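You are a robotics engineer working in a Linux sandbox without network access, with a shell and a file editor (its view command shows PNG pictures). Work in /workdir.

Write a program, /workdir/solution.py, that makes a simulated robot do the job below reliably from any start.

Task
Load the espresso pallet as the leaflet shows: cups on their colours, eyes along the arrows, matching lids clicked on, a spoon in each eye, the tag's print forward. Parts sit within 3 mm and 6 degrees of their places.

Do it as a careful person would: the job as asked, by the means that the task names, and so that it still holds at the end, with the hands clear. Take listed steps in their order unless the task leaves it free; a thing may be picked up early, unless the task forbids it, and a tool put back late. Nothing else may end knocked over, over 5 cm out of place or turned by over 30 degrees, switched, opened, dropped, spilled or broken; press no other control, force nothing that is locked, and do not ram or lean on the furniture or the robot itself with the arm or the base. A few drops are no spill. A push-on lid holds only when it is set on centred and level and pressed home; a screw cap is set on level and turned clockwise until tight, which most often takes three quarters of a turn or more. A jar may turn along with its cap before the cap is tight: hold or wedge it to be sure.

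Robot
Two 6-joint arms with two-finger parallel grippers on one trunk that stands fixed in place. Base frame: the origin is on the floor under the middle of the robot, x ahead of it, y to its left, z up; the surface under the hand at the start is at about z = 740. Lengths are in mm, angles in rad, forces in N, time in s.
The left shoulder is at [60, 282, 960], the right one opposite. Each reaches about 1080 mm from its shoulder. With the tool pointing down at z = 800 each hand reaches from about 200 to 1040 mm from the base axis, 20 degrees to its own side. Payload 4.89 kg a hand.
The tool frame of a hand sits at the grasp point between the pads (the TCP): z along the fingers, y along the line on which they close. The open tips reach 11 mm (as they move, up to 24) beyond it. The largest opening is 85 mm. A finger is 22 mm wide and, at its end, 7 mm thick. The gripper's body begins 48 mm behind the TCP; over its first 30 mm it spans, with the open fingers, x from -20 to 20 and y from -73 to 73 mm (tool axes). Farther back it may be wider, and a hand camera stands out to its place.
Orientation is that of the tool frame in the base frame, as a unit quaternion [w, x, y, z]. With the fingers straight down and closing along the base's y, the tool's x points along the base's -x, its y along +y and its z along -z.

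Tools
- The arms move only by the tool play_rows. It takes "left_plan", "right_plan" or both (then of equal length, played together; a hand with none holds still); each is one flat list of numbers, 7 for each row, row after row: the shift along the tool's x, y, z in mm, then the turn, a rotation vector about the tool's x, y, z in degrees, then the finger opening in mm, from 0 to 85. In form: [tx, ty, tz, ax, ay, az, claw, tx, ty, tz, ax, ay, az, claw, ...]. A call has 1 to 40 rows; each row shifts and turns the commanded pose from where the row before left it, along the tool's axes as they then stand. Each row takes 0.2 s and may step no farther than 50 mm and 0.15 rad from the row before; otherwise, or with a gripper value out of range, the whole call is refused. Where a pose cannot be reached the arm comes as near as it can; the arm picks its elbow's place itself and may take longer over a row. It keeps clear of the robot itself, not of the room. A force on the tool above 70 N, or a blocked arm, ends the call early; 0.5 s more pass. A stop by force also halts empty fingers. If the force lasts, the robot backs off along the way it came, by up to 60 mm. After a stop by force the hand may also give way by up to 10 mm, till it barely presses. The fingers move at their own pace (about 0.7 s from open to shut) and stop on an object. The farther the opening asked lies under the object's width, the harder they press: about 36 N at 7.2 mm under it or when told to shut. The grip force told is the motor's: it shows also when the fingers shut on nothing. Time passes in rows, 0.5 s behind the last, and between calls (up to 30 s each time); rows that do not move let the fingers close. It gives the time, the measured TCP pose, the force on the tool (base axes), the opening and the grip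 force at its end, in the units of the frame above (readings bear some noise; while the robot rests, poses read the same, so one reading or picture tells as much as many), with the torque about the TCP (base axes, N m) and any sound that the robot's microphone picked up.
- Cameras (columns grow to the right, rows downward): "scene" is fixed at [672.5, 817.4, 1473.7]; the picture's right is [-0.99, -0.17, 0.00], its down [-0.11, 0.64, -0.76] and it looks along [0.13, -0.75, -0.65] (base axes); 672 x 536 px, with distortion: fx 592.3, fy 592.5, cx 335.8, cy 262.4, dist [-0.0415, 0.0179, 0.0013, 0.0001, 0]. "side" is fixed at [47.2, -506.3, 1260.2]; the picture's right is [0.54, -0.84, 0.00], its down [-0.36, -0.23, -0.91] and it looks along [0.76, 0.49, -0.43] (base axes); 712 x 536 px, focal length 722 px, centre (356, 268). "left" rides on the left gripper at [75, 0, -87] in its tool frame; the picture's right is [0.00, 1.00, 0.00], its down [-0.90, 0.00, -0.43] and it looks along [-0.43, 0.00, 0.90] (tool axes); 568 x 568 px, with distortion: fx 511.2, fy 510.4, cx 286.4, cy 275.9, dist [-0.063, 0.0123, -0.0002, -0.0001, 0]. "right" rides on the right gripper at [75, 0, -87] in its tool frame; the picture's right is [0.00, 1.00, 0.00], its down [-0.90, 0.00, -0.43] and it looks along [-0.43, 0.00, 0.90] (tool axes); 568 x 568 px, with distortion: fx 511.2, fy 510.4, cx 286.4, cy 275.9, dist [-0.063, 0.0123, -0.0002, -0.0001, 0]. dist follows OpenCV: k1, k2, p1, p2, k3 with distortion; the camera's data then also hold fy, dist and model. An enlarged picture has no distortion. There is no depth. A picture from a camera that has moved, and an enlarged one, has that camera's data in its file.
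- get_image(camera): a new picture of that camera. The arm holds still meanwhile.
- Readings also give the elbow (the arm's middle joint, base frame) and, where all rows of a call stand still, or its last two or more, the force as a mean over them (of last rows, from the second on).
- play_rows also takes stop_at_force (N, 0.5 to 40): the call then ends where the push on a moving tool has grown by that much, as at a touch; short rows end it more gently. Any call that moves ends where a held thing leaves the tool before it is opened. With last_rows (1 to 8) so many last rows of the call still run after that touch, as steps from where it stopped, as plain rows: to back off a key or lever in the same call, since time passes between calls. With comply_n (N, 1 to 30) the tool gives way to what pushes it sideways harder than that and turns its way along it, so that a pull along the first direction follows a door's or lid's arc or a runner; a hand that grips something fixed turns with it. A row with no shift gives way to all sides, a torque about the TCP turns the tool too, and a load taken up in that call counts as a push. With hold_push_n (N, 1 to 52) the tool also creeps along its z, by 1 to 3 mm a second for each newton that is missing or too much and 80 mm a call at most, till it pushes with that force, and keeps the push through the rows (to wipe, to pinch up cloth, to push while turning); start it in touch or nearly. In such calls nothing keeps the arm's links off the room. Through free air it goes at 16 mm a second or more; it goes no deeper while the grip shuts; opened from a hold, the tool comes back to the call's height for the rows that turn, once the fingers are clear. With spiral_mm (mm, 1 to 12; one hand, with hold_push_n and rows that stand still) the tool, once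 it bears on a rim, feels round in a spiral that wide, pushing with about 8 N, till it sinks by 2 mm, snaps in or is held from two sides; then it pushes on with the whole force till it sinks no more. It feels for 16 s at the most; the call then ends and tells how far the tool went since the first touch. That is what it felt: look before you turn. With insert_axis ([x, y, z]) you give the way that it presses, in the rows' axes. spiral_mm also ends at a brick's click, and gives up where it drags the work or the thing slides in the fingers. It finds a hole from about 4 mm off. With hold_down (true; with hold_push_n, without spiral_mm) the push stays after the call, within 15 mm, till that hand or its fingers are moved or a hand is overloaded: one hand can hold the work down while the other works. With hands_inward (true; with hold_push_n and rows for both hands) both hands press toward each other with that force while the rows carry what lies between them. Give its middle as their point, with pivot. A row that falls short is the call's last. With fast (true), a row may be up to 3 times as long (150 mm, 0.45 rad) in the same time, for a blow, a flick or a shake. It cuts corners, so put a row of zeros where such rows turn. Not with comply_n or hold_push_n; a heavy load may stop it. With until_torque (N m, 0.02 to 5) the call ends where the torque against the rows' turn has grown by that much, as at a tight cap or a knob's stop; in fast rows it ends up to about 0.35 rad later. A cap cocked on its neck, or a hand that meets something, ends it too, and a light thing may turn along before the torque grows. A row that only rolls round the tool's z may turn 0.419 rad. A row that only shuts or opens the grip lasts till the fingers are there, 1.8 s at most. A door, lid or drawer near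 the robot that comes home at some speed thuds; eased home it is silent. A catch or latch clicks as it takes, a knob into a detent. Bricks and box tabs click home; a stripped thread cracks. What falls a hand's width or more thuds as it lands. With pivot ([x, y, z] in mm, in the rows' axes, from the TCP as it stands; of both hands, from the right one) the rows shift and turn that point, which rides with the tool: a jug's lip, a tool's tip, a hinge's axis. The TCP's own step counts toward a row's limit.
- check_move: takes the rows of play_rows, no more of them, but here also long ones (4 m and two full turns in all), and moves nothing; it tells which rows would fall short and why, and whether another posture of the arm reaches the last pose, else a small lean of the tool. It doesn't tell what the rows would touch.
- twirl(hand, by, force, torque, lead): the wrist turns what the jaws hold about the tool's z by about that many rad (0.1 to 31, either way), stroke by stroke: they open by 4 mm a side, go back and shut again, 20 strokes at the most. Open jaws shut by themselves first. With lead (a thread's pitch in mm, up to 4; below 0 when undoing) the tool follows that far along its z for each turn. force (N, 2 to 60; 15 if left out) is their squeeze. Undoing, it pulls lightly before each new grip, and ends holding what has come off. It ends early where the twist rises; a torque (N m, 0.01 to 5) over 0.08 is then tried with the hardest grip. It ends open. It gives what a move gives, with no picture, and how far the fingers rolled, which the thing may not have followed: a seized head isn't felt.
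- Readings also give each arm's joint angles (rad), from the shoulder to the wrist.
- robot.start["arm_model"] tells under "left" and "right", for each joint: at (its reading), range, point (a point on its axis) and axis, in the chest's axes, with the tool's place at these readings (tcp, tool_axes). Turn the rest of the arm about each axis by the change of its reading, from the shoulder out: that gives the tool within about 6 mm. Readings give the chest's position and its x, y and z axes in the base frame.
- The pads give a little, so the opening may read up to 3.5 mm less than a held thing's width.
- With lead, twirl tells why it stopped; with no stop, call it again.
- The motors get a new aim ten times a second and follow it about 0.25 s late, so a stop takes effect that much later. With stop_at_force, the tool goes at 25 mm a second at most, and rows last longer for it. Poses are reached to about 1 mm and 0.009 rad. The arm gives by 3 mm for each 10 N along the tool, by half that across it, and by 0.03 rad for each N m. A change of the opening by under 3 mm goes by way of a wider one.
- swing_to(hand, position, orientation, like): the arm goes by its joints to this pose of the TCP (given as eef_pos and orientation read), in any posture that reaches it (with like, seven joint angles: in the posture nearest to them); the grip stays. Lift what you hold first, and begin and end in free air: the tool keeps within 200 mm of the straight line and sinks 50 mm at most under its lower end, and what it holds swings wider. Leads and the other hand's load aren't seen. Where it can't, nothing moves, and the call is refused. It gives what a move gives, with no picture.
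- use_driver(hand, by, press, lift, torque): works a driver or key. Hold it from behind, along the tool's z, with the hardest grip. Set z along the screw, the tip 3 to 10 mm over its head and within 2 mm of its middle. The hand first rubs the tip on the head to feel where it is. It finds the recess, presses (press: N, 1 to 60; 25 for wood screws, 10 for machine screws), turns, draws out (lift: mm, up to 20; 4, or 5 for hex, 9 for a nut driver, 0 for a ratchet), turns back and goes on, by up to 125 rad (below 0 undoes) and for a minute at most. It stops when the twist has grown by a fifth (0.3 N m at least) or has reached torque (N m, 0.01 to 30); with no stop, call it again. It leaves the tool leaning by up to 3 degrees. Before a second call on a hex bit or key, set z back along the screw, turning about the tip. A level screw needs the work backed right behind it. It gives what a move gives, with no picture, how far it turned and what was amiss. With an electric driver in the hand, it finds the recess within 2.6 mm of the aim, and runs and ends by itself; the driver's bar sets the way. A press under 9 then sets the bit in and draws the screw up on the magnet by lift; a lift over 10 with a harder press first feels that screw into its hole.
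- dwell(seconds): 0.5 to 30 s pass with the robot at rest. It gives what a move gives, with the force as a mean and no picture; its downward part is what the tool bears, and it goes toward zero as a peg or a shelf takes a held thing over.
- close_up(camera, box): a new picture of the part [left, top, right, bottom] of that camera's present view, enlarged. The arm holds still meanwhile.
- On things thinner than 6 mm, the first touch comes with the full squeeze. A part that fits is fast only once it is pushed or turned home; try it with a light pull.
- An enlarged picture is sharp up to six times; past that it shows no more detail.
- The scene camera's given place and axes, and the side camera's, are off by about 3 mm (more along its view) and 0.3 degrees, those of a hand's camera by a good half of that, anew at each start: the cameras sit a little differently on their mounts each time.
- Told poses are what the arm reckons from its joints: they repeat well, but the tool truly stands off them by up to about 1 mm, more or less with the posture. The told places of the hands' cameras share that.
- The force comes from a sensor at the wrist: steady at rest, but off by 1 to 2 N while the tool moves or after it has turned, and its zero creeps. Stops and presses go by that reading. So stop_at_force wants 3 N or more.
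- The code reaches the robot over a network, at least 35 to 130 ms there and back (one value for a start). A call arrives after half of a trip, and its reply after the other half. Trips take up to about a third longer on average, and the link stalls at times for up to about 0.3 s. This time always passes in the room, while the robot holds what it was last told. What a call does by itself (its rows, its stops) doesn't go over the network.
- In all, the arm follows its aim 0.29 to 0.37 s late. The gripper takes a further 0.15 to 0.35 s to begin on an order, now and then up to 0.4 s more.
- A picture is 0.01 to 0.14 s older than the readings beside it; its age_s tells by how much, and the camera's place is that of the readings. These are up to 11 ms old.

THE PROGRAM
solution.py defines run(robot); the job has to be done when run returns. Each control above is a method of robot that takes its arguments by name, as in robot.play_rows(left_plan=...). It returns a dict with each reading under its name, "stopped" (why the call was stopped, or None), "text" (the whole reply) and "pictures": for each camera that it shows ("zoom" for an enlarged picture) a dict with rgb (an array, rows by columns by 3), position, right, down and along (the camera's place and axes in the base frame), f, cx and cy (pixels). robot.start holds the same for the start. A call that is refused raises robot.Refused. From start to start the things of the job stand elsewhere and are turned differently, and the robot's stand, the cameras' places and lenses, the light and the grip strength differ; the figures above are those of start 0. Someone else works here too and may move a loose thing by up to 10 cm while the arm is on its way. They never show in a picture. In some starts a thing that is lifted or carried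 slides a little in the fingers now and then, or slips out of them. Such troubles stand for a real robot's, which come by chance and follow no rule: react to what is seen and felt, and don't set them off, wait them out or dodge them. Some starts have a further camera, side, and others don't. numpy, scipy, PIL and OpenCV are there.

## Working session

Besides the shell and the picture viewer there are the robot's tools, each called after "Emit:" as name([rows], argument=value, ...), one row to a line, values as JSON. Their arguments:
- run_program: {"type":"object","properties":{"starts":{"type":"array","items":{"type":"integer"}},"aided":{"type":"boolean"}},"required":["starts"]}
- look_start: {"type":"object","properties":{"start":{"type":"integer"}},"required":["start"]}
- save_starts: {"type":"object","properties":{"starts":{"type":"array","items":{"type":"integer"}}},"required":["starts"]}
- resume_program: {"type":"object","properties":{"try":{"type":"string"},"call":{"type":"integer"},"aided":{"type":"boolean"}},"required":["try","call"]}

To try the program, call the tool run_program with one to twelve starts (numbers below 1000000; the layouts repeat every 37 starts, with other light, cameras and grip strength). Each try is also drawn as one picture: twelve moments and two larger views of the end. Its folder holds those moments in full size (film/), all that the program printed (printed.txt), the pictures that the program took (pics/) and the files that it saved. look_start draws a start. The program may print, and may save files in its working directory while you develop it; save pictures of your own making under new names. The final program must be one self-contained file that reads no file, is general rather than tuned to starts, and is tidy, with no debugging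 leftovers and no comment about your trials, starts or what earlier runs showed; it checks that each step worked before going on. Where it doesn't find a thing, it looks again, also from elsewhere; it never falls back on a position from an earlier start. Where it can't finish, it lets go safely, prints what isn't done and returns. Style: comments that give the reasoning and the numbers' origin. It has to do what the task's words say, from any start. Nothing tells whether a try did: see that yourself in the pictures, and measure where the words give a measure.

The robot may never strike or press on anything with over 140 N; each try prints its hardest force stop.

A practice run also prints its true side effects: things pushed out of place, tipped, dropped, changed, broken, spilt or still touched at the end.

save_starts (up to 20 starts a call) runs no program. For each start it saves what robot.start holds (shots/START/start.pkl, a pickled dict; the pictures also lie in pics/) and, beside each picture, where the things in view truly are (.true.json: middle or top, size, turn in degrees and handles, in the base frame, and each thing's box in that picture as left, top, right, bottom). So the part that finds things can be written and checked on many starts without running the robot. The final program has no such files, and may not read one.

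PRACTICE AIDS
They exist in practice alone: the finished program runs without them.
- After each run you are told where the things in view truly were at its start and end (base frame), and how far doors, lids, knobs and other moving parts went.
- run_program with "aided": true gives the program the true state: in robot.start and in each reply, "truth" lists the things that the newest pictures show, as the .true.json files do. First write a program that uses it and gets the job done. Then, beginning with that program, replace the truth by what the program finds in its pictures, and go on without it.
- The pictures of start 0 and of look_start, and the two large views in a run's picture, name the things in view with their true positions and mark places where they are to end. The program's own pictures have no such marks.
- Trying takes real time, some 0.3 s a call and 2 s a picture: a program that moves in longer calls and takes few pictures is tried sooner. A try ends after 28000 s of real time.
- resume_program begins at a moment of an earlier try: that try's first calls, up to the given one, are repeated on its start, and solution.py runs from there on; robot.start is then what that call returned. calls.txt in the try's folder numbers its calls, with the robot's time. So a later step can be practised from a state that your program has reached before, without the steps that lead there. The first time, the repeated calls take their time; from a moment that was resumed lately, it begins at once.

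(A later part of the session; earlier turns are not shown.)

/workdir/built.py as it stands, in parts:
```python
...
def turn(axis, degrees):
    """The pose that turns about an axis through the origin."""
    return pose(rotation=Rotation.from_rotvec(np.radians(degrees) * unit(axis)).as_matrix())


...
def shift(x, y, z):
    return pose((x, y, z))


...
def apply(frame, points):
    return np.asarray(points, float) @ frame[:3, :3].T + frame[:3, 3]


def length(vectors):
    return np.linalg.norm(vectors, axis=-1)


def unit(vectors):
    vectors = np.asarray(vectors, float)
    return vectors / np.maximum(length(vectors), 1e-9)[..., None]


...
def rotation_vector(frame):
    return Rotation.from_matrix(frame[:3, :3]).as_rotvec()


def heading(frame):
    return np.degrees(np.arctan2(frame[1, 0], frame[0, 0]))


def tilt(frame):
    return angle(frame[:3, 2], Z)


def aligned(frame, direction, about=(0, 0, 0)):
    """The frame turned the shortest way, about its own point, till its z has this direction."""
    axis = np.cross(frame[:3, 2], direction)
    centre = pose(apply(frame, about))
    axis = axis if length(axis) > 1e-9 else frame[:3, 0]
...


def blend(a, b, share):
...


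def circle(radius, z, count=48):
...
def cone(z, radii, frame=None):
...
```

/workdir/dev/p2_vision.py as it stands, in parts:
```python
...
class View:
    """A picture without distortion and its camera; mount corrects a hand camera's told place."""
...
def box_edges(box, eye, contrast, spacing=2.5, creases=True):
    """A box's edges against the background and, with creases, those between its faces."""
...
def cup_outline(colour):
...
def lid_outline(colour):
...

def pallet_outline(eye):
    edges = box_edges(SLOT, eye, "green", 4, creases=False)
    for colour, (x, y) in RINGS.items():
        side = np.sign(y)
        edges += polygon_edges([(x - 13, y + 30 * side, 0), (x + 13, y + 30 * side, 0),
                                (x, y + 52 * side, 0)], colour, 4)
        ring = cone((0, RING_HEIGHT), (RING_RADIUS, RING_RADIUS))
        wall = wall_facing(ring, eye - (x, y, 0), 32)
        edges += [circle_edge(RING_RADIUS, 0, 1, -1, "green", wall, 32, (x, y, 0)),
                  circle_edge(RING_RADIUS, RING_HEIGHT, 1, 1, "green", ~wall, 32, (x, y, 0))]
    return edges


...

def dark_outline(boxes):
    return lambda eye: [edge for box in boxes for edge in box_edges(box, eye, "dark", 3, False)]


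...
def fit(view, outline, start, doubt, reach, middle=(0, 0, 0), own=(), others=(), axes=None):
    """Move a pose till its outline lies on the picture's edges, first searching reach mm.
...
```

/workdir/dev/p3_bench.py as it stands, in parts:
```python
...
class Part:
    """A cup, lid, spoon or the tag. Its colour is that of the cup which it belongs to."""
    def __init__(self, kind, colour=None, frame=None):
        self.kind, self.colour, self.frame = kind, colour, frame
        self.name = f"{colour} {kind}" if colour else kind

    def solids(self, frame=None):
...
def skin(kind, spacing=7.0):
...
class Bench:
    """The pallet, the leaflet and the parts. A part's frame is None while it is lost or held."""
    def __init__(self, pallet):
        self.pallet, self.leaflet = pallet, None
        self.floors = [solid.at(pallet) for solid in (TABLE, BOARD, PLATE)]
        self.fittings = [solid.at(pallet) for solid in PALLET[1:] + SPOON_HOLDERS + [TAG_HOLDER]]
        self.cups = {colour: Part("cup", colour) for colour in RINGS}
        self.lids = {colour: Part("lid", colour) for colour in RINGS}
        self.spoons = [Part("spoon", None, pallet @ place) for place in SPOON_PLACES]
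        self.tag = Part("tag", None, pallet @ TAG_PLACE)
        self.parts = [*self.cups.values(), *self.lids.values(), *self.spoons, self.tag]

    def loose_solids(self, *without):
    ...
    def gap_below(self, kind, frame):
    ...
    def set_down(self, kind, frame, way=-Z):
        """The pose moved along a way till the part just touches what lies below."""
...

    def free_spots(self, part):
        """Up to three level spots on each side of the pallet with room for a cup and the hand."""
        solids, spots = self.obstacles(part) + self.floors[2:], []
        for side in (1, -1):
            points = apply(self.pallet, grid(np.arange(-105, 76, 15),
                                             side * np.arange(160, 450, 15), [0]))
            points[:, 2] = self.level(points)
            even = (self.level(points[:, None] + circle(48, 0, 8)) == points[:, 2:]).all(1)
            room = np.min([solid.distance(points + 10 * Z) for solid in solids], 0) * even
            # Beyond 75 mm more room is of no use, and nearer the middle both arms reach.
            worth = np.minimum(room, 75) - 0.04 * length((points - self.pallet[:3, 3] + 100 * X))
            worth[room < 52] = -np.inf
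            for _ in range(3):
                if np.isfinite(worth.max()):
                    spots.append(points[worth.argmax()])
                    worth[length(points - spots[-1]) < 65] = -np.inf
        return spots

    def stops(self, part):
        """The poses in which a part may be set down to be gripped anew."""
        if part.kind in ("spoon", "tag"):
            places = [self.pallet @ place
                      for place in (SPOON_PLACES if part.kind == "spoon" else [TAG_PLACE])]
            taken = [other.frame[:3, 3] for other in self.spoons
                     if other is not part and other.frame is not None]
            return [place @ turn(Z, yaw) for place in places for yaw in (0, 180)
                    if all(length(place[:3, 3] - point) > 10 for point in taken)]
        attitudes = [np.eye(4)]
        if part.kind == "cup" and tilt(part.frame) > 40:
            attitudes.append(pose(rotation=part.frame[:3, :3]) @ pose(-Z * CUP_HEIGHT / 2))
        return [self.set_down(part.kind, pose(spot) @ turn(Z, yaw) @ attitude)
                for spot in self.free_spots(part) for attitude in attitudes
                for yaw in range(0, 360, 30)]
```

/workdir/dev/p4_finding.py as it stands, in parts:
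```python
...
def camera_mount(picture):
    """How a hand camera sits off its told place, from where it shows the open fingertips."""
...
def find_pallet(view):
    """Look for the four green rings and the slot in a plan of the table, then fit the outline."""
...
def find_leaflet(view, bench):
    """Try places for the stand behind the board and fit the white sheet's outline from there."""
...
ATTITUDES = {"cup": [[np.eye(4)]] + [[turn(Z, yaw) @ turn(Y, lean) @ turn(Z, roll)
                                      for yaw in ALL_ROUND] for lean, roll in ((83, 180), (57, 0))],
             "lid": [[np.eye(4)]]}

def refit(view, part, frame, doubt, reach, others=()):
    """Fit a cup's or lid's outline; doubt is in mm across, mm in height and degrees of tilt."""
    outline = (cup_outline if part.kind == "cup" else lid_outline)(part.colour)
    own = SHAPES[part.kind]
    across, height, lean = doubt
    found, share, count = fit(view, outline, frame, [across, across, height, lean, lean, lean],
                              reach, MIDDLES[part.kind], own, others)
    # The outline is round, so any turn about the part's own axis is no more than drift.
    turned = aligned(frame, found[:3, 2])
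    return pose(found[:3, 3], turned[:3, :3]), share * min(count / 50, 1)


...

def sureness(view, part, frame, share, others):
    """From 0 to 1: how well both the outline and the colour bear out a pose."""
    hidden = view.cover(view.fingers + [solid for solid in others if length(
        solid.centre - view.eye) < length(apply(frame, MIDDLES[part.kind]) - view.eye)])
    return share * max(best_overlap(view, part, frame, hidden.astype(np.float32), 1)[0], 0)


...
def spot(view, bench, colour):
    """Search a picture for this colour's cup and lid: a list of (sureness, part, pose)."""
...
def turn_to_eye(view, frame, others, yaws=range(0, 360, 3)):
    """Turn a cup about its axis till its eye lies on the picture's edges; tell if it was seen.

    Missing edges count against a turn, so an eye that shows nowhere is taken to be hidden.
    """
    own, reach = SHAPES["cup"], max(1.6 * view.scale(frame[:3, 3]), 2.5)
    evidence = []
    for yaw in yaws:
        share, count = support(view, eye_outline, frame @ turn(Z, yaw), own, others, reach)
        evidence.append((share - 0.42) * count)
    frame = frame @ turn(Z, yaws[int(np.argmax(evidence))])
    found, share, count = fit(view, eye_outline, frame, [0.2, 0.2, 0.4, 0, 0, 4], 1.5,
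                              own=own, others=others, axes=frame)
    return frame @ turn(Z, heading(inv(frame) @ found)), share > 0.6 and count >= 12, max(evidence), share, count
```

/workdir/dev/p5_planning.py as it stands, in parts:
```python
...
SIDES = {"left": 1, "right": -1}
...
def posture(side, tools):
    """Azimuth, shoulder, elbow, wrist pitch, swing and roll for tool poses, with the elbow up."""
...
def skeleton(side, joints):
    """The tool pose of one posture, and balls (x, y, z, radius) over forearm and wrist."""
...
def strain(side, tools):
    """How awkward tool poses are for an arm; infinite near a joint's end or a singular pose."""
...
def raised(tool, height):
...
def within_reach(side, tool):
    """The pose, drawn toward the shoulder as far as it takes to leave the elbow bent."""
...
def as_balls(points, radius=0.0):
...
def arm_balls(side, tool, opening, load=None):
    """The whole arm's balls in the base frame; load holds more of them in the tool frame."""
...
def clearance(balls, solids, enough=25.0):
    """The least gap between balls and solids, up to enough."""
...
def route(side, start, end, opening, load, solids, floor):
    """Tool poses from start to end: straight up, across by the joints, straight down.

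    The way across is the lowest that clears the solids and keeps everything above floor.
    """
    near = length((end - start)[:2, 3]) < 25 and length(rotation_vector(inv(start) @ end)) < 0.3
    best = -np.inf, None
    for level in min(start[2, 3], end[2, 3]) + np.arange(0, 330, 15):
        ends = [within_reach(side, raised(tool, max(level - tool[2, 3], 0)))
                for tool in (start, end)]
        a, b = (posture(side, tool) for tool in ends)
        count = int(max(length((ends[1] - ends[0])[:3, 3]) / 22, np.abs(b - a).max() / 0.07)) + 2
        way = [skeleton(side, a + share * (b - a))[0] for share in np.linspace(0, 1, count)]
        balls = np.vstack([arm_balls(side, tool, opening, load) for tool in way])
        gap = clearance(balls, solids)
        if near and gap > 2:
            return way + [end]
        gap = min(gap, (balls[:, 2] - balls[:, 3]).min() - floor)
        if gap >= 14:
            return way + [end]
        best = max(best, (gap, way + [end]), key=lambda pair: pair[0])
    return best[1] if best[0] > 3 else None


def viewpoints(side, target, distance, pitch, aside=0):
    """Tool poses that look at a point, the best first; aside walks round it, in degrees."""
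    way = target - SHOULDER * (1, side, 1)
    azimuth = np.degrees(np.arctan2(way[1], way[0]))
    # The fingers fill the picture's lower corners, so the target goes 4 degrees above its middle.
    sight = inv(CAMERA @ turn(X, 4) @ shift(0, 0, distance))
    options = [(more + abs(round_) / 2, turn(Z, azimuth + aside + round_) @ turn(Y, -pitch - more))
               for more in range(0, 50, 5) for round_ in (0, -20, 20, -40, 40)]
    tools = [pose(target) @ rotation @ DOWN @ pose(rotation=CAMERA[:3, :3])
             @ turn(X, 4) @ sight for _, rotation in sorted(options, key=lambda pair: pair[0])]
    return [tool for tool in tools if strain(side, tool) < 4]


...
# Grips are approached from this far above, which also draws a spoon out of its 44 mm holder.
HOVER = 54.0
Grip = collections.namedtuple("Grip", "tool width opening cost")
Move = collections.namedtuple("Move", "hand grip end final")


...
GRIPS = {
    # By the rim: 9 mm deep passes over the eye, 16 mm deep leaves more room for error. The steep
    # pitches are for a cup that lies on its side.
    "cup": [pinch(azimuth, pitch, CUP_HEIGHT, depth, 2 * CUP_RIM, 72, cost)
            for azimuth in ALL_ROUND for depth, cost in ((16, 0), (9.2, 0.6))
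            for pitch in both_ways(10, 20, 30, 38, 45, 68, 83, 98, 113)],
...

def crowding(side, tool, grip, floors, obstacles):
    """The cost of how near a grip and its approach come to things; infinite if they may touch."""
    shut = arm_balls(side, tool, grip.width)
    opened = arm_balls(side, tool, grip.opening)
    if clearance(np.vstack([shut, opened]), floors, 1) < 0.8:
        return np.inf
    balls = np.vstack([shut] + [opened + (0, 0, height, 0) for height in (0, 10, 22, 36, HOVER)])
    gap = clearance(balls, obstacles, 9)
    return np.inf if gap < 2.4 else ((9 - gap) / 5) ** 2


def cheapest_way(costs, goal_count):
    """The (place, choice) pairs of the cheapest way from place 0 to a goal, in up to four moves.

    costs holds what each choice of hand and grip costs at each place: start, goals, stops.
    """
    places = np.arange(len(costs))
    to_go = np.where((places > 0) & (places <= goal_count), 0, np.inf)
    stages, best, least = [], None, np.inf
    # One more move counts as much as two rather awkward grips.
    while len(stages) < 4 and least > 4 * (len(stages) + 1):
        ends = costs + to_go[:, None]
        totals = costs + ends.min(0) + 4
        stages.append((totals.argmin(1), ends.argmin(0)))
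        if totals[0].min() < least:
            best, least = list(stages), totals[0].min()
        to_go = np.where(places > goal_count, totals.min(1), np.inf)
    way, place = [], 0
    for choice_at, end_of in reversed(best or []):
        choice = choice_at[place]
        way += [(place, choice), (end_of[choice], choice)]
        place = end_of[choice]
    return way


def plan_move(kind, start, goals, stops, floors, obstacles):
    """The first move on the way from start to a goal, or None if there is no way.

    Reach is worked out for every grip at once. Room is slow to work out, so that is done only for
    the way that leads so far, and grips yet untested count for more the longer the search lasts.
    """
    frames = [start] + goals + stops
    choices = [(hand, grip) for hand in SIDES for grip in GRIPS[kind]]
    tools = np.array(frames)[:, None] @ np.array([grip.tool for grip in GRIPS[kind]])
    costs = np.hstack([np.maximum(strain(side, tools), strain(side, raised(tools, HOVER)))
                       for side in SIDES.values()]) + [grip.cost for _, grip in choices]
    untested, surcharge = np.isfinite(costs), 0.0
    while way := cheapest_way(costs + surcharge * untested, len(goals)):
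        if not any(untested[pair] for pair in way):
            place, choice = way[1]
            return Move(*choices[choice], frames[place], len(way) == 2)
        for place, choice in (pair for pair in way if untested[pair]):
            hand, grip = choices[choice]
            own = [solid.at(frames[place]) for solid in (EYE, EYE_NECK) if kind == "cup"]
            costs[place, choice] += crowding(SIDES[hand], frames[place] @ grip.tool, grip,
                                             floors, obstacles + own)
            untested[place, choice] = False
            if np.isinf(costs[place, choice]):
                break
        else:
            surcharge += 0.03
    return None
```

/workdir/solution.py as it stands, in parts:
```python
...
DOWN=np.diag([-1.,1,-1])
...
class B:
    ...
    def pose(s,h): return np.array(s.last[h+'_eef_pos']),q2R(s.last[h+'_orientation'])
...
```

```bash
cd /workdir; python - <<'EOF'
s=open('dev/p2_vision.py').read()
s=s.replace('''def pallet_outline(eye):
    edges = box_edges(SLOT, eye, "green", 4, creases=False)
''','''def spoon_outline(eye):
    """The handle's edges, and the bowl's contour: that of half an ellipsoid with a lip."""
    rim = circle(1, 0, 32)[:, (0, 2, 1)] * (9.5, 0, 13)
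    bowl = np.vstack([rim * size + (0, y, 57) for size, y in (
        (1, 2.5), (1, 1.4), (0.85, -0.3), (0.6, -1.6), (0.3, -2.3))])
    way = unit(bowl.mean(0) - eye)
    across = np.linalg.svd(way[None])[2][1:]
    flat = (bowl - eye) @ across.T / ((bowl - eye) @ way)[:, None]
    ring = bowl[cv2.convexHull(np.float32(1000 * flat), returnPoints=False)[:, 0]]
    middles = (ring + np.roll(ring, 1, 0)) / 2
    return box_edges(SPOON_HANDLE, eye, "any", 1.5, creases=False) + [
        (middles, unit(ring - middles), unit(middles - bowl.mean(0)), "any")]


def tag_outline(eye):
    return box_edges(TAG, eye, "dark", 2, creases=False)


def pallet_outline(eye):
    edges = box_edges(SLOT, eye, "green", 2.5, creases=False)
''')
s=s.replace('''def dark_outline(boxes):
    return lambda eye: [edge for box in boxes for edge in box_edges(box, eye, "dark", 3, False)]''','''def dark_outline(box):
    return lambda eye: box_edges(box, eye, "dark", 2, creases=False)


def part_outline(part):
    return {"cup": cup_outline(part.colour), "lid": lid_outline(part.colour),
            "spoon": spoon_outline, "tag": tag_outline}[part.kind]''')
open('dev/p2_vision.py','w').write(s)

s=open('dev/p4_finding.py').read()
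a=s.index("def refit("); b=s.index("def sureness(")
s=s[:a]+'''def refit(view, part, frame, doubt, reach, others=(), axes=None):
    """Fit a part's outline: its pose, and the share of the outline that was found."""
    own = SHAPES[part.kind][:1] if part.kind == "cup" and not part.eye_seen else SHAPES[part.kind]
    found, share, count = fit(view, part_outline(part), frame, doubt, reach, MIDDLES[part.kind],
                              own, others, axes)
    if part.kind in ("cup", "lid"):
        # The outline is round, so any turn about the part's own axis is no more than drift.
        found = pose(found[:3, 3], aligned(frame, found[:3, 2])[:3, :3])
    return found, share * min(count / 40, 1)


def settle(view, bench, part, frame, others):
    """Fit a cup or lid that rests on the bench, so that what lies below gives its height."""
    middle = MIDDLES[part.kind]
    frame, _ = refit(view, part, frame, [8, 8, 4, 8, 8, 8], 6, others)
    way = unit(apply(frame, middle) - view.eye)
    leaning = frame
    for _ in range(2):
        leaning, share = refit(view, part, bench.set_down(part.kind, leaning, way),
                               [4, 4, 0.5, 4, 4, 4], 2, others)
    leaning = bench.set_down(part.kind, leaning, way)
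    if tilt(leaning) > 20:
        return leaning, share
    level = bench.set_down(part.kind, aligned(frame, Z, middle), way)
    level, level_share = refit(view, part, level, [4, 4, 0, 0, 0, 0], 3, others)
    # A slight lean needs an edge to lean on; elsewhere only a clearly better fit speaks for it.
    foot = apply(leaning, circle(SHAPES[part.kind][0].radii[0] + 2, 0, 16))
    handicap = -0.03 if np.ptp(bench.level(foot)) > 0 else 0.12
    if tilt(leaning) > 4 and share > level_share + handicap:
        return leaning, share
    return level, level_share


'''+s[b:]
s=s.replace('''    return frame @ turn(Z, heading(inv(frame) @ found)), share > 0.6 and count >= 12, max(evidence), share, count
''','''    return frame @ turn(Z, heading(inv(frame) @ found)), share > 0.6 and count >= 12


def fit_eye(view, cup, others):
    """The pose of a cup that stands in its ring, fitted so as to be best at its eye."""
    frame, _ = refit(view, cup, cup.frame, [2, 2, 0, 0, 0, 0], 3, others)
    found, share, count = fit(view, eye_outline, frame, [0.7, 0.7, 0, 0, 0, 3], 2.5,
                              own=SHAPES["cup"], others=others)
    return found if share > 0.45 and count >= 12 else frame


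def fit_pallet(view, bench, others):
    """The pallet as this view has it. Errors of arm and camera cancel in one view."""
    found, share, count = fit(view, pallet_outline, bench.pallet, [2, 2, 0, 0, 0, 0.15], 3,
                              own=PALLET, others=others)
    return found if share > 0.4 and count >= 25 else bench.pallet
''')
open('dev/p4_finding.py','w').write(s)

s=open('dev/p3_bench.py').read()
s=s.replace('''        self.name = f"{colour} {kind}" if colour else kind
''','''        self.eye_seen = self.clicked = False

    def __str__(self):
        return f"{self.colour} {self.kind}" if self.colour else self.kind
''')
s=s.replace('''self.spoons = [Part("spoon", None, pallet @ place) for place in SPOON_PLACES]''','''self.spoons = [Part("spoon", colour, pallet @ place)
                       for colour, place in zip(RINGS, SPOON_PLACES)]''')
s=s.replace('''    def free_spots(self, part):''','''    def misfit(self, part):
        """How far a part is from its place, in mm and degrees; a round lid has no wrong turn."""
        if part.frame is None or (part.colour and self.cups[part.colour].frame is None):
            return np.inf, np.inf
        off = inv(self.goals(part)[0]) @ part.frame
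        middle = np.array(MIDDLES[part.kind])
        return (length(apply(off, middle) - middle),
                tilt(off) if part.kind == "lid" else np.degrees(length(rotation_vector(off))))

    def free_spots(self, part):''')
s=s.replace('''    def stops(self, part):
        """The poses in which a part may be set down to be gripped anew."""''','''    def stops(self, part, frame):
        """The poses in which a part that now has this one may be set down to be gripped anew."""''')
s=s.replace('''tilt(part.frame) > 40:
            attitudes.append(pose(rotation=part.frame[:3, :3]) @ pose(-Z * CUP_HEIGHT / 2))''','''tilt(frame) > 40:
            attitudes.append(pose(rotation=frame[:3, :3]) @ pose(-Z * CUP_HEIGHT / 2))''')
open('dev/p3_bench.py','w').write(s)

s=open('dev/p5_planning.py').read()
a=s.index("def plan_move(")
s=s[:a]+'''def plan_move(bench, part, start, choices, held=False):
    """The first move on a part's way from start to its place, or None if there is no way.

    choices lists hands with grips; a part that is held keeps the first of them for this move.
    Reach is worked out for every choice at once. Room is slow to work out, so that is done only
    for the way that leads so far, and what is untested counts for more as the search goes on.
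    """
    goals, stops = bench.goals(part), bench.stops(part, start)
    frames = np.array([start] + [raised(goal, DROP.get(part.kind, 0)) for goal in goals] + stops)
    tools = frames[:, None] @ np.array([grip.tool for _, grip in choices])
    sides = np.array([SIDES[hand] for hand, _ in choices])
    costs = np.tile([float(grip.cost) for _, grip in choices], (len(frames), 1))
    for side in SIDES.values():
        some = tools[:, sides == side]
        costs[:, sides == side] += np.maximum(strain(side, some), strain(side, raised(some, HOVER)))
    untested, surcharge, obstacles = np.isfinite(costs), 0.0, bench.obstacles(part)
    if held:
        costs[0], costs[0, 0], untested[0] = np.inf, 0, False
    while way := cheapest_way(costs + surcharge * untested, len(goals)):
        if not any(untested[pair] for pair in way):
            place, choice = way[1]
            return Move(*choices[choice], frames[place], len(way) == 2)
        for place, choice in (pair for pair in way if untested[pair]):
            costs[place, choice] += crowding(bench, part, frames[place], *choices[choice], obstacles)
            untested[place, choice] = False
            if np.isinf(costs[place, choice]):
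                break
        else:
            surcharge += 0.03
    return None
'''
a=s.index("def crowding("); b=s.index("def cheapest_way")
s=s[:a]+'''def crowding(bench, part, frame, hand, grip, obstacles):
    """The cost of how near a grip and its approach come to things; infinite if they may touch."""
    shut, opened = (arm_balls(SIDES[hand], frame @ grip.tool, opening)
                    for opening in (grip.width, grip.opening))
    if clearance(np.vstack([shut, opened]), bench.floors, 1) < 0.8:
        return np.inf
    balls = np.vstack([shut] + [opened + (0, 0, height, 0) for height in (0, 10, 22, 36, HOVER)])
    if part.kind == "cup":
        # An eye that hasn't been seen may be anywhere round the band.
        eye = [EYE, EYE_NECK] if part.eye_seen else [cone((42, EYE_TOP), (45, 45))]
        obstacles = obstacles + [solid.at(frame) for solid in eye]
    gap = clearance(balls, obstacles, 9)
    return np.inf if gap < 2.4 else ((9 - gap) / 5) ** 2


'''+s[b:]
s=s.replace('''HOVER = 54.0
''','''HOVER = 54.0
# The lid leaves the fingers no room to take a spoon all the way: it slides the last bit alone.
DROP = {"spoon": 17.0}
''')
open('dev/p5_planning.py','w').write(s)
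EOF
cat > dev/p6_acting.py <<'EOF'

# ---------------------------------------------------------------- moving an arm

class Setback(Exception):
    """A step didn't work; the part is looked at again and the step is repeated."""


class Arm:
    """One arm with its camera. aim is the commanded pose, from which all rows are counted."""

    def __init__(self, robot, hand):
        self.robot, self.hand, self.side = robot, hand, SIDES[hand]
        self.reading, self.claw = robot.start, 85.0
        self.aim = self.measured()
        self.mount = camera_mount(robot.start["pictures"][hand])
        self.rest = shift(430, 450 * self.side, 1030) @ DOWN
        self.part = self.grip = None
        self.snapped = False

    def measured(self):
        w, x, y, z = self.reading[self.hand + "_orientation"]
        return pose(self.reading[self.hand + "_eef_pos"],
                    Rotation.from_quat([x, y, z, w]).as_matrix())

    def width(self):
        return self.reading[self.hand + "_width"]

    def holds(self):
        """Whether the part is between the fingers; the pads may give by 3.5 mm."""
        return self.part is not None and -3.6 < self.width() - self.grip.width < 2.5

    def play(self, tools, claw=None, step=46.0, **options):
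        """Go through these poses in rows of at most step mm. Tells whether a touch ended it."""
        self.claw = self.claw if claw is None else claw
        poses = [self.aim]
        for tool in tools:
            last, change = poses[-1], inv(poses[-1]) @ tool
            count = int(max(length(change[:3, 3]) / step, length(rotation_vector(change)) / 0.145))
            poses += [blend(last, tool, (k + 1) / (count + 1)) for k in range(count + 1)]
        for first in range(0, len(poses) - 1, 40):
            batch = poses[first:first + 41]
            changes = [inv(a) @ b for a, b in zip(batch, batch[1:])]
            rows = [float(value) for change in changes for value in (
                *change[:3, 3], *np.degrees(rotation_vector(change)), self.claw)]
            self.reading = self.robot.play_rows(**{self.hand + "_plan": rows}, **options)
            self.aim = batch[-1]
            self.snapped |= "snap" in self.reading.get("heard", "")
            if why := self.reading["stopped"]:
                self.aim = self.measured()
                if "as much as was asked" not in why:
                    raise Setback(why)
                # After a touch the aim lies on the row's line, as far along as the tool got.
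                way = unit(batch[-1][:3, 3] - batch[0][:3, 3])
                self.aim = pose(way * (way @ (self.aim - batch[0])[:3, 3])) @ batch[0]
                return True
        return False

    def lower(self, tool, force, slowly=5.0):
        """Go down to a pose, the last mm slowly, till a touch. Gives the height that is left."""
        above = self.aim[2, 3] - tool[2, 3]
        heights = np.concatenate([np.arange(above - 4.5, slowly, -4.5), np.arange(slowly, -0.1, -1)])
        self.play([raised(tool, height) for height in heights[heights < above]],
                  stop_at_force=force)
        return self.measured()[2, 3] - tool[2, 3]

    def set_claw(self, claw):
        self.play([self.aim], claw)

    def look(self, point=None, size=None):
        """A new picture; with a point, an enlarged one of size mm round it."""
        if point is None:
            picture = self.robot.get_image(camera=self.hand)["pictures"][self.hand]
        else:
            lens = self.robot.start["pictures"][self.hand]
            p = apply(inv(self.aim @ CAMERA), point)
            half, side = lens["f"] * size / 2 / p[2], len(lens["rgb"])
            centre = np.clip(lens["f"] * p[:2] / p[2] + (lens["cx"], lens["cy"]), half, side - half)
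            box = [int(value) for value in np.clip([*(centre - half), *(centre + half)], 0, side)]
            picture = self.robot.close_up(camera=self.hand, box=box)["pictures"]["zoom"]
        return View(picture, min(self.width(), 85), self.mount)


# ---------------------------------------------------------------- the job

# Where to look for cups and lids, in the pallet's frame: the usual places first.
SURVEY = [(-105, 240), (95, 310), (-105, -240), (95, -310), (-130, 0), (-80, 430), (-80, -430),
          (220, 400), (220, -400), (110, 90), (110, -90)]


class Job:
    def __init__(self, robot):
        self.arms = {hand: Arm(robot, hand) for hand in SIDES}
        self.bench = None

    # ---- getting about

    def travel(self, arm, tool, claw=None):
        """Take a hand to a pose by a free way, after the other has gone to its rest."""
        other = self.arms["right" if arm.hand == "left" else "left"]
        if tool is not arm.rest and length((other.aim - other.rest)[:3, 3]) > 30:
            self.travel(other, other.rest)
        # A cup on the board is 70 mm tall. Staying above that also clears one that has been moved.
        solids, floor = [], PLATE_HEIGHT + TABLE_TOP + 70
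        if self.bench:
            solids = self.bench.obstacles(arm.part) + self.bench.floors
        load = arm.part and as_balls(apply(inv(arm.grip.tool), skin(arm.part.kind)))
        opening = arm.grip.width if arm.part else max(arm.width(), claw or 0)
        way = route(arm.side, arm.aim, tool, min(opening, 85), load, solids, floor)
        if way is None:
            raise Setback("there is no free way for the hand")
        arm.play(way, claw)
        if length((arm.measured() - tool)[:3, 3]) > 4:
            arm.aim = arm.measured()
            raise Setback("the hand fell short of its pose")

    def view_of(self, point, distance, pitch, aside=0):
        """Look at a point with the arm that is better placed for it."""
        solids = self.bench.obstacles() + self.bench.floors if self.bench else []
        # An arm that is out already keeps the work up to 60 mm across the middle.
        arms = sorted(self.arms.values(), key=lambda arm: -arm.side * point[1] - 120 * (
            length((arm.aim - arm.rest)[:3, 3]) > 30))
        for arm in arms:
            for tool in viewpoints(arm.side, point, distance, pitch, aside):
                if clearance(arm_balls(arm.side, tool, 85), solids) > 20:
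                    self.travel(arm, tool, 85)
                    return arm.look()
        raise Setback("the place can't be looked at")

    # ---- finding

    def find_bench(self):
        for x, y in ((850, 0), (750, 250), (750, -250), (1000, 200), (1000, -200), (650, 0)):
            pallet = find_pallet(self.view_of(np.array([x, y, PLATE_HEIGHT]), 620, 12))
            if pallet is not None:
                break
        else:
            raise Setback("the pallet isn't to be seen")
        bench = Bench(pallet)
        for aside in (0, 15, -15):
            view = self.view_of(apply(pallet, (250, 0, 70)), 700, 32, aside)
            bench.leaflet = find_leaflet(view, bench)
            if bench.leaflet is not None:
                break
        else:
            raise Setback("the leaflet's stand isn't to be seen")
        self.bench = bench
        closer = find_pallet(self.view_of(apply(pallet, (-15, 0, 0)), 330, 0))
        self.bench = Bench(pallet if closer is None else closer)
        self.bench.leaflet = bench.leaflet

    def search(self, first=()):
        """Look for all cups and lids whose places are unknown: at the first places, then all over."""
        bench = self.bench
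        best = {part: 0.33 for part in bench.parts if part.kind in ATTITUDES and part.frame is None}
        places = [*first, *(apply(bench.pallet, (x, y, 0)) for x, y in SURVEY)]
        for aside in (0, 35, -35):
            for place in places:
                # True finds score 0.4 to 0.95, the cloths and half-hidden parts less than 0.5.
                if all(sure > (0.52 if aside == 0 else 0.33) for sure in best.values()):
                    return
                view = self.view_of(place, 480, 18, aside)
                for colour in {part.colour for part in best}:
                    for sure, part, frame in spot(view, bench, colour):
                        if sure > best.get(part, 1):
                            best[part], part.frame, part.eye_seen = sure, frame, False

    def track(self, view, part):
        """Bring a part's pose up to date from a near picture. Tells whether it is still there."""
        bench, others = self.bench, self.bench.obstacles(part)
        if part.kind in ("spoon", "tag"):
            frame, share = refit(view, part, part.frame, [1.5, 1.5, 0.5, 1, 1, 2], 3, others)
        elif bench.gap_below(part.kind, part.frame) > 5:
            frame, share = refit(view, part, part.frame, [2, 2, 1.5, 3, 3, 3], 4, others)
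        else:
            frame, share = settle(view, bench, part, part.frame, others)
        if share < 0.42 and part.kind in ATTITUDES:
            finds = [find for find in spot(view, bench, part.colour) if find[1] is part]
            share, _, frame = max(finds, key=lambda find: find[0], default=(0, None, None))
            part.eye_seen = False
        if share < 0.35:
            part.last, part.frame = part.middle(), None
            return False
        if part.kind == "cup":
            turned, seen = turn_to_eye(view, frame, others)
            if seen or not part.eye_seen:
                frame, part.eye_seen = turned, seen
        part.frame = frame
        return True

    def locate(self, part):
        """Make sure that a part's pose is known, and for a cup try to see its eye."""
        if part.frame is None:
            self.search([] if part.last is None else [part.last])
        for aside in (0, 60):
            if part.frame is not None and part.kind == "cup" and not part.eye_seen:
                self.track(self.view_of(part.middle(), 230, 0, aside), part)
        if part.frame is None:
            raise Setback("it isn't to be seen")

    # ---- picking and placing

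    def plan(self, part):
        choices = [(hand, grip) for hand in SIDES for grip in GRIPS[part.kind]]
        # A spoon has 17 degrees of play in its holder, so the fingers may twist it a little.
        for twist in (0, 11, -11) if part.kind == "spoon" else (0,):
            start = part.frame @ turn(Z, twist)
            if move := plan_move(self.bench, part, start, choices):
                return move, turn(Z, twist)
        raise Setback("no grip leads to its place")

    def pick(self, part):
        """Take a part, after a last look from right above it. Gives the planned move."""
        move, twist = self.plan(part)
        arm, grip, planned = self.arms[move.hand], move.grip, part.frame
        self.travel(arm, raised(planned @ twist @ grip.tool, HOVER), grip.opening)
        if not self.track(arm.look(), part):
            raise Setback("it is no longer where it was")
        frame = part.frame @ twist
        tool, change = frame @ grip.tool, inv(planned) @ part.frame
        if (length(change[:3, 3]) > 12 or length(rotation_vector(change)) > 0.2
                or posture(arm.side, tool)[2] < 0.2 or np.isinf(crowding(
                    self.bench, part, frame, arm.hand, grip, self.bench.obstacles(part), 1))):
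            raise Setback("it lies otherwise than it seemed")
        arm.play([raised(tool, HOVER - 14)])
        if arm.lower(tool, 6, slowly=2) > 2.5:
            raise Setback("the fingers met something")
        arm.set_claw(0)
        arm.part, arm.grip = part, grip
        part.last, part.frame = part.middle(), None
        if not arm.holds():
            raise Setback("the fingers missed it")
        arm.play([raised(arm.aim, HOVER)], step=20)
        return move

    def measure_hold(self, view, arm):
        """See how the part really sits between the fingers. The pads centre it across them."""
        part, held = arm.part, view.tool @ inv(arm.grip.tool)
        doubt = {"cup": [3, 0.6, 2, 2, 5, 2], "lid": [3, 0.4, 2, 1, 4, 1],
                 "spoon": [1, 0.3, 0.7, 1, 2, 0], "tag": [1.5, 0.3, 1.5, 0.7, 3, 2]}[part.kind]
        frame, share = refit(view, part, held, doubt, 3.5, axes=view.tool)
        if share < 0.6:
            # It may have slid: search farther.
            slid = refit(view, part, held, np.multiply(doubt, [3, 1, 4, 1, 3, 1]), 10, axes=view.tool)
            frame, share = slid if slid[1] > share + 0.08 else (frame, share)
        if part.kind == "cup":
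            turned, seen = turn_to_eye(view, frame, ())
            if seen or not part.eye_seen:
                frame, part.eye_seen = turned, seen
        arm.grip = arm.grip._replace(tool=inv(frame) @ view.tool)
        return part.solids(frame)

    def aim_at_goal(self, view, part, end, held):
        """The planned end of a move as this view has it, in which the held part was seen too."""
        bench = self.bench
        others = bench.loose_solids(part) + held
        if part.kind in ("cup", "tag"):
            return fit_pallet(view, bench, others) @ inv(bench.pallet) @ end
        cup = bench.cups[part.colour]
        before, others = cup.frame, bench.obstacles(part, cup) + held
        if part.kind == "spoon":
            cup.frame = fit_eye(view, cup, others)
        else:
            frame, share = refit(view, cup, before, [1.5, 1.5, 0, 0, 0, 0], 3, others)
            cup.frame = frame if share > 0.4 else before
        return cup.frame @ inv(before) @ end

    def carry(self, arm, move):
        """Bring the held part over the end of its move. Gives the move as corrected by eye."""
        part = arm.part
        for _ in range(4):
            if move is None:
                choices = [(arm.hand, arm.grip)] + [
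                    (hand, grip) for hand in SIDES for grip in GRIPS[part.kind]]
                move = plan_move(self.bench, part, arm.aim @ inv(arm.grip.tool), choices, True)
                if move is None:
                    break
            self.travel(arm, raised(move.end @ arm.grip.tool, HOVER - 10))
            view = arm.look()
            held = self.measure_hold(view, arm)
            end = self.aim_at_goal(view, part, move.end, held) if move.final else move.end
            tool = end @ arm.grip.tool
            change = inv(raised(arm.aim, 10 - HOVER)) @ tool
            if (length(rotation_vector(change)) < 0.2 and posture(arm.side, tool)[2] > 0.2
                    and abs(posture(arm.side, tool)[5]) < 3.03 and np.isfinite(crowding(
                        self.bench, part, end, arm.hand, arm.grip, self.bench.obstacles(part), 0))):
                return move._replace(end=end)
            move = None
        raise Setback("it can't be set down as it is held")

    def put_down(self, arm, end):
        """Lower a cup or lid till it stands."""
        tool = raised(end @ arm.grip.tool, -2)
        arm.play([raised(tool, 26)])
        if arm.lower(tool, 4, slowly=6) > 7:
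            arm.play([raised(tool, HOVER - 10)])
            raise Setback("it met something on its way down")

    def press_lid(self, arm, end):
        """Set the lid on its cup and press till it clicks.

        It rests 2 mm above its seat and clicks at about 11 N, which the arm's give turns into
        7 mm more of the way. From 25 N on it would slide in the fingers.
        """
        tool = end @ arm.grip.tool
        arm.play([raised(tool, 16)])
        arm.snapped = False
        arm.lower(tool, 3, slowly=6)
        touch = arm.aim
        for depth in (6, 9, 12):
            if not arm.snapped:
                arm.play([raised(touch, -depth)], step=1.5)
        if not arm.snapped:
            arm.play([raised(tool, HOVER - 10)], step=10)
            raise Setback("it didn't click")
        arm.part.clicked = True
        arm.play([raised(arm.aim, arm.measured()[2, 3] - arm.aim[2, 3])])

    def insert(self, arm, move):
        """Thread a spoon or the tag into its slot, aiming anew from just above the mouth."""
        part, end = arm.part, move.end
        depth = SLOT.high[2] if part.kind == "tag" else SPOON_HANG - move.final * DROP["spoon"]
        for _ in range(4):
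            arm.play([raised(end @ arm.grip.tool, depth + 5)] * 2, step=15)
            view = arm.look(end[:3, 3] + (depth + 12) * Z, 90)
            held = self.measure_hold(view, arm)
            end = self.aim_at_goal(view, part, end, held) if move.final else end
            tool = end @ arm.grip.tool
            # The joints stick a little, so the aim makes up for what the tool is off by.
            lag = pose(np.clip((arm.aim - view.tool)[:3, 3], -1, 1) * (1, 1, 0))
            arm.play([lag @ raised(tool, depth + 4)])
            if arm.lower(lag @ raised(tool, depth - 5), 3.5, slowly=8) < 1.5:
                if arm.lower(lag @ tool, 5, slowly=1) < depth / 3:
                    return end
        raise Setback("it doesn't go into its slot")

    def release(self, arm, end):
        part, opening = arm.part, arm.grip.opening
        arm.part = None
        part.frame = end
        arm.set_claw(opening if part.kind != "spoon" else 12)
        arm.play([raised(arm.aim, HOVER)], step=15)

    def advance(self, part):
        """Make one move with a part, to its place or to a stop on the way, and look at it."""
        arm = next((arm for arm in self.arms.values() if arm.part is part), None)
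        move = None
        if arm is None:
            self.locate(part)
            if self.in_place(part):
                return
            move = self.pick(part)
            arm = self.arms[move.hand]
        move = self.carry(arm, move)
        end = move.end
        if part.kind in ("spoon", "tag"):
            end = raised(self.insert(arm, move), -move.final * DROP.get(part.kind, 0))
        elif part.kind == "lid" and move.final:
            self.press_lid(arm, end)
        else:
            self.put_down(arm, end)
        self.release(arm, end)
        arm.set_claw(70)
        if not self.track(arm.look(), part):
            raise Setback("it isn't where it was put")

    def in_place(self, part):
        """Whether it was last seen in its place, with a margin on the task's 3 mm and 6 degrees."""
        far, turned = self.bench.misfit(part)
        if part.kind == "cup":
            return far < 2.8 and turned < 3.5 and part.eye_seen
        return far < 3 and turned < 6 and (part.clicked or part.kind != "lid")

    def recover(self):
        """After a setback: let go of nothing, and lift the hands clear of the work."""
        for arm in self.arms.values():
            if arm.part and not arm.holds():
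                part, arm.part = arm.part, None
                part.last, part.eye_seen = apply(arm.aim, (0, 0, 0)) * (1, 1, 0) + PLATE_HEIGHT * Z, False
                arm.set_claw(arm.grip.opening)
            if arm.aim[2, 3] < PLATE_HEIGHT + 110:
                arm.play([within_reach(arm.side, raised(arm.aim, 40))], step=15)

    def load(self, part):
        for _ in range(12):
            if self.in_place(part):
                return
            try:
                self.advance(part)
            except Setback as why:
                print(f"{part}: {why}")
                self.recover()
        raise Setback(f"the {part} isn't in its place")

    def steps(self):
        cups, lids = self.bench.cups, self.bench.lids
        return [parts[colour] for row in (("blue", "orange"), ("red", "yellow"))
                for parts in (cups, lids) for colour in row] + self.bench.spoons + [self.bench.tag]

    def do(self):
        self.find_bench()
        self.search()
        for part in self.steps():
            self.load(part)


def run(robot):
    job = Job(robot)
    try:
        job.do()
    except Setback as why:
        print(f"Not done: {why}")
    for arm in job.arms.values():
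        job.travel(arm, arm.rest)
EOF
python - <<'EOF'
s=open('/workdir/dev/p3_bench.py').read()
s=s.replace("        self.eye_seen = self.clicked = False\n","        self.last, self.eye_seen, self.clicked = None, False, False\n")
open('/workdir/dev/p3_bench.py','w').write(s)
s=open('/workdir/dev/p5_planning.py').read()
s=s.replace("def crowding(bench, part, frame, hand, grip, obstacles):","def crowding(bench, part, frame, hand, grip, obstacles, least=2.4):")
s=s.replace("bench.floors, 1) < 0.8:","bench.floors, 1) < least / 3:").replace("np.inf if gap < 2.4 else","np.inf if gap < least else")
a=s.index("    best = -np.inf, None\n    for level"); b=s.index("def viewpoints")
s=s[:a]+'''    best = 3, None
    for level in min(start[2, 3], end[2, 3]) + np.arange(0, 330, 15):
        ends = [within_reach(side, raised(tool, max(level - tool[2, 3], 0)))
                for tool in (start, end)]
        a, b = (posture(side, tool) for tool in ends)
        # Every other pose becomes a row, which may be 50 mm and 0.15 rad long.
        rows = int(max(length((ends[1] - ends[0])[:3, 3]) / 40, np.abs(b - a).max() / 0.12)) + 1
        way = [skeleton(side, a + share * (b - a))[0] for share in np.linspace(0, 1, 2 * rows + 1)]
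        balls = np.vstack([arm_balls(side, tool, opening, load) for tool in way])
        gap = clearance(balls, solids)
        if near and gap > 2:
            return [end, end]
        gap = min(gap, (balls[:, 2] - balls[:, 3]).min() - floor)
        if gap > best[0]:
            # The arm lags and would cut the corners, so it waits a row at each.
            best = gap, way[:1] + way[::2] + way[-1:] + [end]
        if gap >= 14:
            break
    return best[1]


'''+s[b:]
open('/workdir/dev/p5_planning.py','w').write(s)
EOF
cat > dev/debug.py <<'EOF'


# ================================================================ DEBUG (development only)
import pickle, time, traceback
np.set_printoptions(precision=1, suppress=True, linewidth=200)
LOG = open("log.txt", "w")
STATE = {"call": 0, "t": 0.0, "truth": [], "ctx": [], "views": []}
def note(*a):
    LOG.write(f"[{STATE['call']:3d} {STATE['t']:5.1f}] " + " ".join(str(x) for x in a) + "\n"); LOG.flush()
def brief(f):
    return "None" if f is None else f"{f[:3, 3]} h{heading(f):.1f} T{tilt(f):.1f}"
class Spy:
    def __init__(self, robot):
        self._r, self.start, self.Refused = robot, robot.start, robot.Refused
    def __getattr__(self, name):
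        def call(**k):
            rep = getattr(self._r, name)(**k)
            STATE["call"] += 1; STATE["t"] = rep.get("t", STATE["t"])
            if "truth" in rep and rep.get("pictures"): STATE["truth"] = rep["truth"]
            if name == "play_rows":
                h = "left" if "left_plan" in k else "right"
                rows = np.array(k[h + "_plan"]).reshape(-1, 7)
                opts = {a: b for a, b in k.items() if not a.endswith("_plan")}
                note("   play", h[0], len(rows), "claw", rows[-1, 6], opts or "", "->", np.array(rep[h + "_eef_pos"]), "w", rep[h + "_width"], "F", np.array(rep[h + "_wrist_force"]), (rep["stopped"] or "")[:110], ("HEARD " + rep["heard"]) if "heard" in rep else "")
            return rep
        return call
TN = {"cup": "espresso cup", "lid": "espresso lid", "spoon": "tasting spoon", "tag": "batch tag"}
def versus(kind, f):
    if f is None: return ""
    c = apply(f, (9, 0, 31) if kind == "cup" else MIDDLES[kind])
    ts = [t for t in STATE["truth"] if t["name"] == TN[kind]]
    if not ts: return ""
    t = min(ts, key=lambda t: length(np.array(t["centre"]) - c))
    off = {"cup": 0, "lid": 0, "spoon": 90, "tag": 90}[kind]
    return f"| err {c - t['centre']} yaw {(heading(f) - t['yaw'] - off + 180) % 360 - 180:.1f} trueT {t['tilt']}"
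def wrap(cls, name, after=None, before=None):
    old = getattr(cls, name)
    def new(self, *a, **k):
        if before: before(self, *a, **k)
        r = old(self, *a, **k)
        if after: after(self, r, *a, **k)
        return r
    setattr(cls, name, new)
def looked(self, view, *a, **k):
    view.call = STATE["call"]
    b = STATE["job"].bench
    STATE["views"].append(dict(call=STATE["call"], hand=self.hand, opening=min(self.width(), 85), mount=self.mount, zoom=bool(a), truth=STATE["truth"], held=self.part and (str(self.part), self.grip),
        bench=b and dict(pallet=b.pallet, leaflet=b.leaflet, parts={str(p): dict(vars(p)) for p in b.parts})))
    if self.part: STATE["views"][-1]["held"] = (str(self.part), tuple(self.grip))
    pickle.dump(STATE["views"], open("views.pkl", "wb"))
wrap(Arm, "look", looked)
wrap(Job, "__init__", lambda s, r, *a: (STATE.update(job=s), note("mounts", [x.mount[:3, 3] for x in s.arms.values()])))
wrap(Job, "find_bench", lambda s, r: note("pallet", brief(s.bench.pallet), "leaflet", brief(s.bench.leaflet)))
wrap(Job, "search", lambda s, r, *a: [note("found", p, brief(p.frame)) for p in s.bench.parts[:8]])
wrap(Job, "track", lambda s, r, v, p: note("track", p, r, brief(p.frame), "eye" if p.eye_seen else "", "share %.2f" % STATE.get("share", 0), versus(p.kind, p.frame), "misfit", np.array(s.bench.misfit(p)) if s.bench.misfit(p)[0] < 20 else ""))
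wrap(Job, "plan", lambda s, r, p: note("PLAN", p, r[0].hand, "final" if r[0].final else "stop", brief(r[0].end), "lean %.0f/%.0f" % (180 - tilt(p.frame @ r[0].grip.tool), 180 - tilt(r[0].end @ r[0].grip.tool)), "cost", r[0].grip.cost))
def held_after(s, r, v, arm):
    f = v.tool @ inv(arm.grip.tool); d = inv(v.tool) @ f @ STATE["grip0"]
    m = np.array(MIDDLES[arm.part.kind]); mv = apply(inv(arm.grip.tool), m) - apply(inv(STATE["grip0"]), m)
    note("hold", arm.part, "moved", mv, np.degrees(rotation_vector(d)), "share %.2f" % STATE.get("share", 0), versus(arm.part.kind, f))
wrap(Job, "measure_hold", held_after, lambda s, v, arm: STATE.update(grip0=arm.grip.tool))
wrap(Job, "aim_at_goal", lambda s, r, v, p, e, h: note("goal", p, brief(r), "shift", (r - e)[:3, 3], versus("cup", s.bench.cups[p.colour].frame) if p.kind in ("lid", "spoon") else ""))
_refit = refit
def refit(*a, **k):
    r = _refit(*a, **k); STATE["share"] = r[1]; return r
_print = print
def print(*a):
    note("PRINT", *a); _print(f"[{STATE['call']}]", *a)
_run = run
def run(robot):
    try:
        _run(Spy(robot))
    except Exception:
        note(traceback.format_exc()); raise
    finally:
        _print("calls", STATE["call"], "t", STATE["t"], "cpu", round(time.process_time()))
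EOF
cat > build.sh <<'EOF'
#!/bin/bash
cd /workdir; cat dev/p[0-9]_*.py > solution.py; [ "$1" = final ] || cat dev/debug.py >> solution.py; python -m py_compile solution.py && wc -l solution.py
EOF
chmod +x build.sh; ./build.sh; python -m pyflakes solution.py 2>&1 | head
```

```text
1689 solution.py
python3.13: No module named pyflakes
```

Emit:
run_program(starts=[22], aided=true)

```text
start 22: the program ran to its end; ended at 660 s after 459 calls; force stops 0; side effects: cs spoon is still touched; picture: runs/008_start22/film.png
truly, at the start (base frame, mm): espresso cup middle [769.0, 211.0, 779.0], turned 157.0 degrees; tasting spoon middle [715.0, -115.0, 787.0], turned -90.0 degrees; espresso cup middle [870.0, 277.0, 779.0], turned -69.0 degrees; tasting spoon middle [715.0, -165.0, 787.0], turned -90.0 degrees; espresso cup middle [775.0, 339.0, 779.0], turned 26.0 degrees; tasting spoon middle [715.0, -215.0, 787.0], turned -90.0 degrees; espresso cup middle [878.0, 185.0, 779.0], turned -94.0 degrees; tasting spoon middle [715.0, -265.0, 787.0], turned -90.0 degrees; batch tag middle [700.0, 235.0, 766.0], turned -90.0 degrees; espresso lid middle [936.0, -301.0, 753.0], turned -132.0 degrees; espresso lid middle [833.0, -284.0, 755.0], turned 150.0 degrees; espresso lid middle [653.0, -25.0, 754.0], turned 27.0 degrees; espresso lid middle [694.0, -343.0, 752.0], turned 47.0 degrees; espresso pallet middle [815.0, 15.0, 765.0], turned -90.0 degrees; cup set board middle [800.0, 15.0, 768.0], turned -90.0 degrees
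truly, at the end (base frame, mm): espresso cup middle [871.0, 67.0, 799.0], turned 91.0 degrees; tasting spoon middle [430.0, 450.0, 994.0], turned 90.0 degrees; espresso cup middle [871.0, -40.0, 799.0], turned -89.0 degrees; tasting spoon middle [715.0, -165.0, 787.0], turned -90.0 degrees; espresso cup middle [780.0, 68.0, 799.0], turned 88.0 degrees; tasting spoon middle [715.0, -215.0, 787.0], turned -90.0 degrees; espresso cup middle [780.0, -39.0, 799.0], turned -87.0 degrees; tasting spoon middle [715.0, -265.0, 787.0], turned -90.0 degrees; batch tag middle [700.0, 235.0, 766.0], turned -90.0 degrees; espresso lid middle [871.0, 58.0, 829.0], turned -70.0 degrees; espresso lid middle [871.0, -32.0, 829.0], turned -180.0 degrees; espresso lid middle [780.0, 60.0, 829.0], turned 25.0 degrees; espresso lid middle [780.0, -30.0, 829.0], turned 126.0 degrees
[100] orange lid: it didn't click
[108] orange lid: it didn't click
[185] yellow lid: it didn't click
[193] yellow lid: it didn't click
[201] yellow lid: it didn't click
[239] blue spoon: it doesn't go into its slot
[257] blue spoon: it doesn't go into its slot
[275] blue spoon: it doesn't go into its slot
[293] blue spoon: it doesn't go into its slot
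[311] blue spoon: it doesn't go into its slot
[329] blue spoon: it doesn't go into its slot
[347] blue spoon: it doesn't go into its slot
[369] blue spoon: it doesn't go into its slot
[391] blue spoon: it doesn't go into its slot
[413] blue spoon: it doesn't go into its slot
[435] blue spoon: it doesn't go into its slot
[457] blue spoon: it doesn't go into its slot
[457] Not done: the blue spoon isn't in its place
calls 459 t 660.4 cpu 37
```

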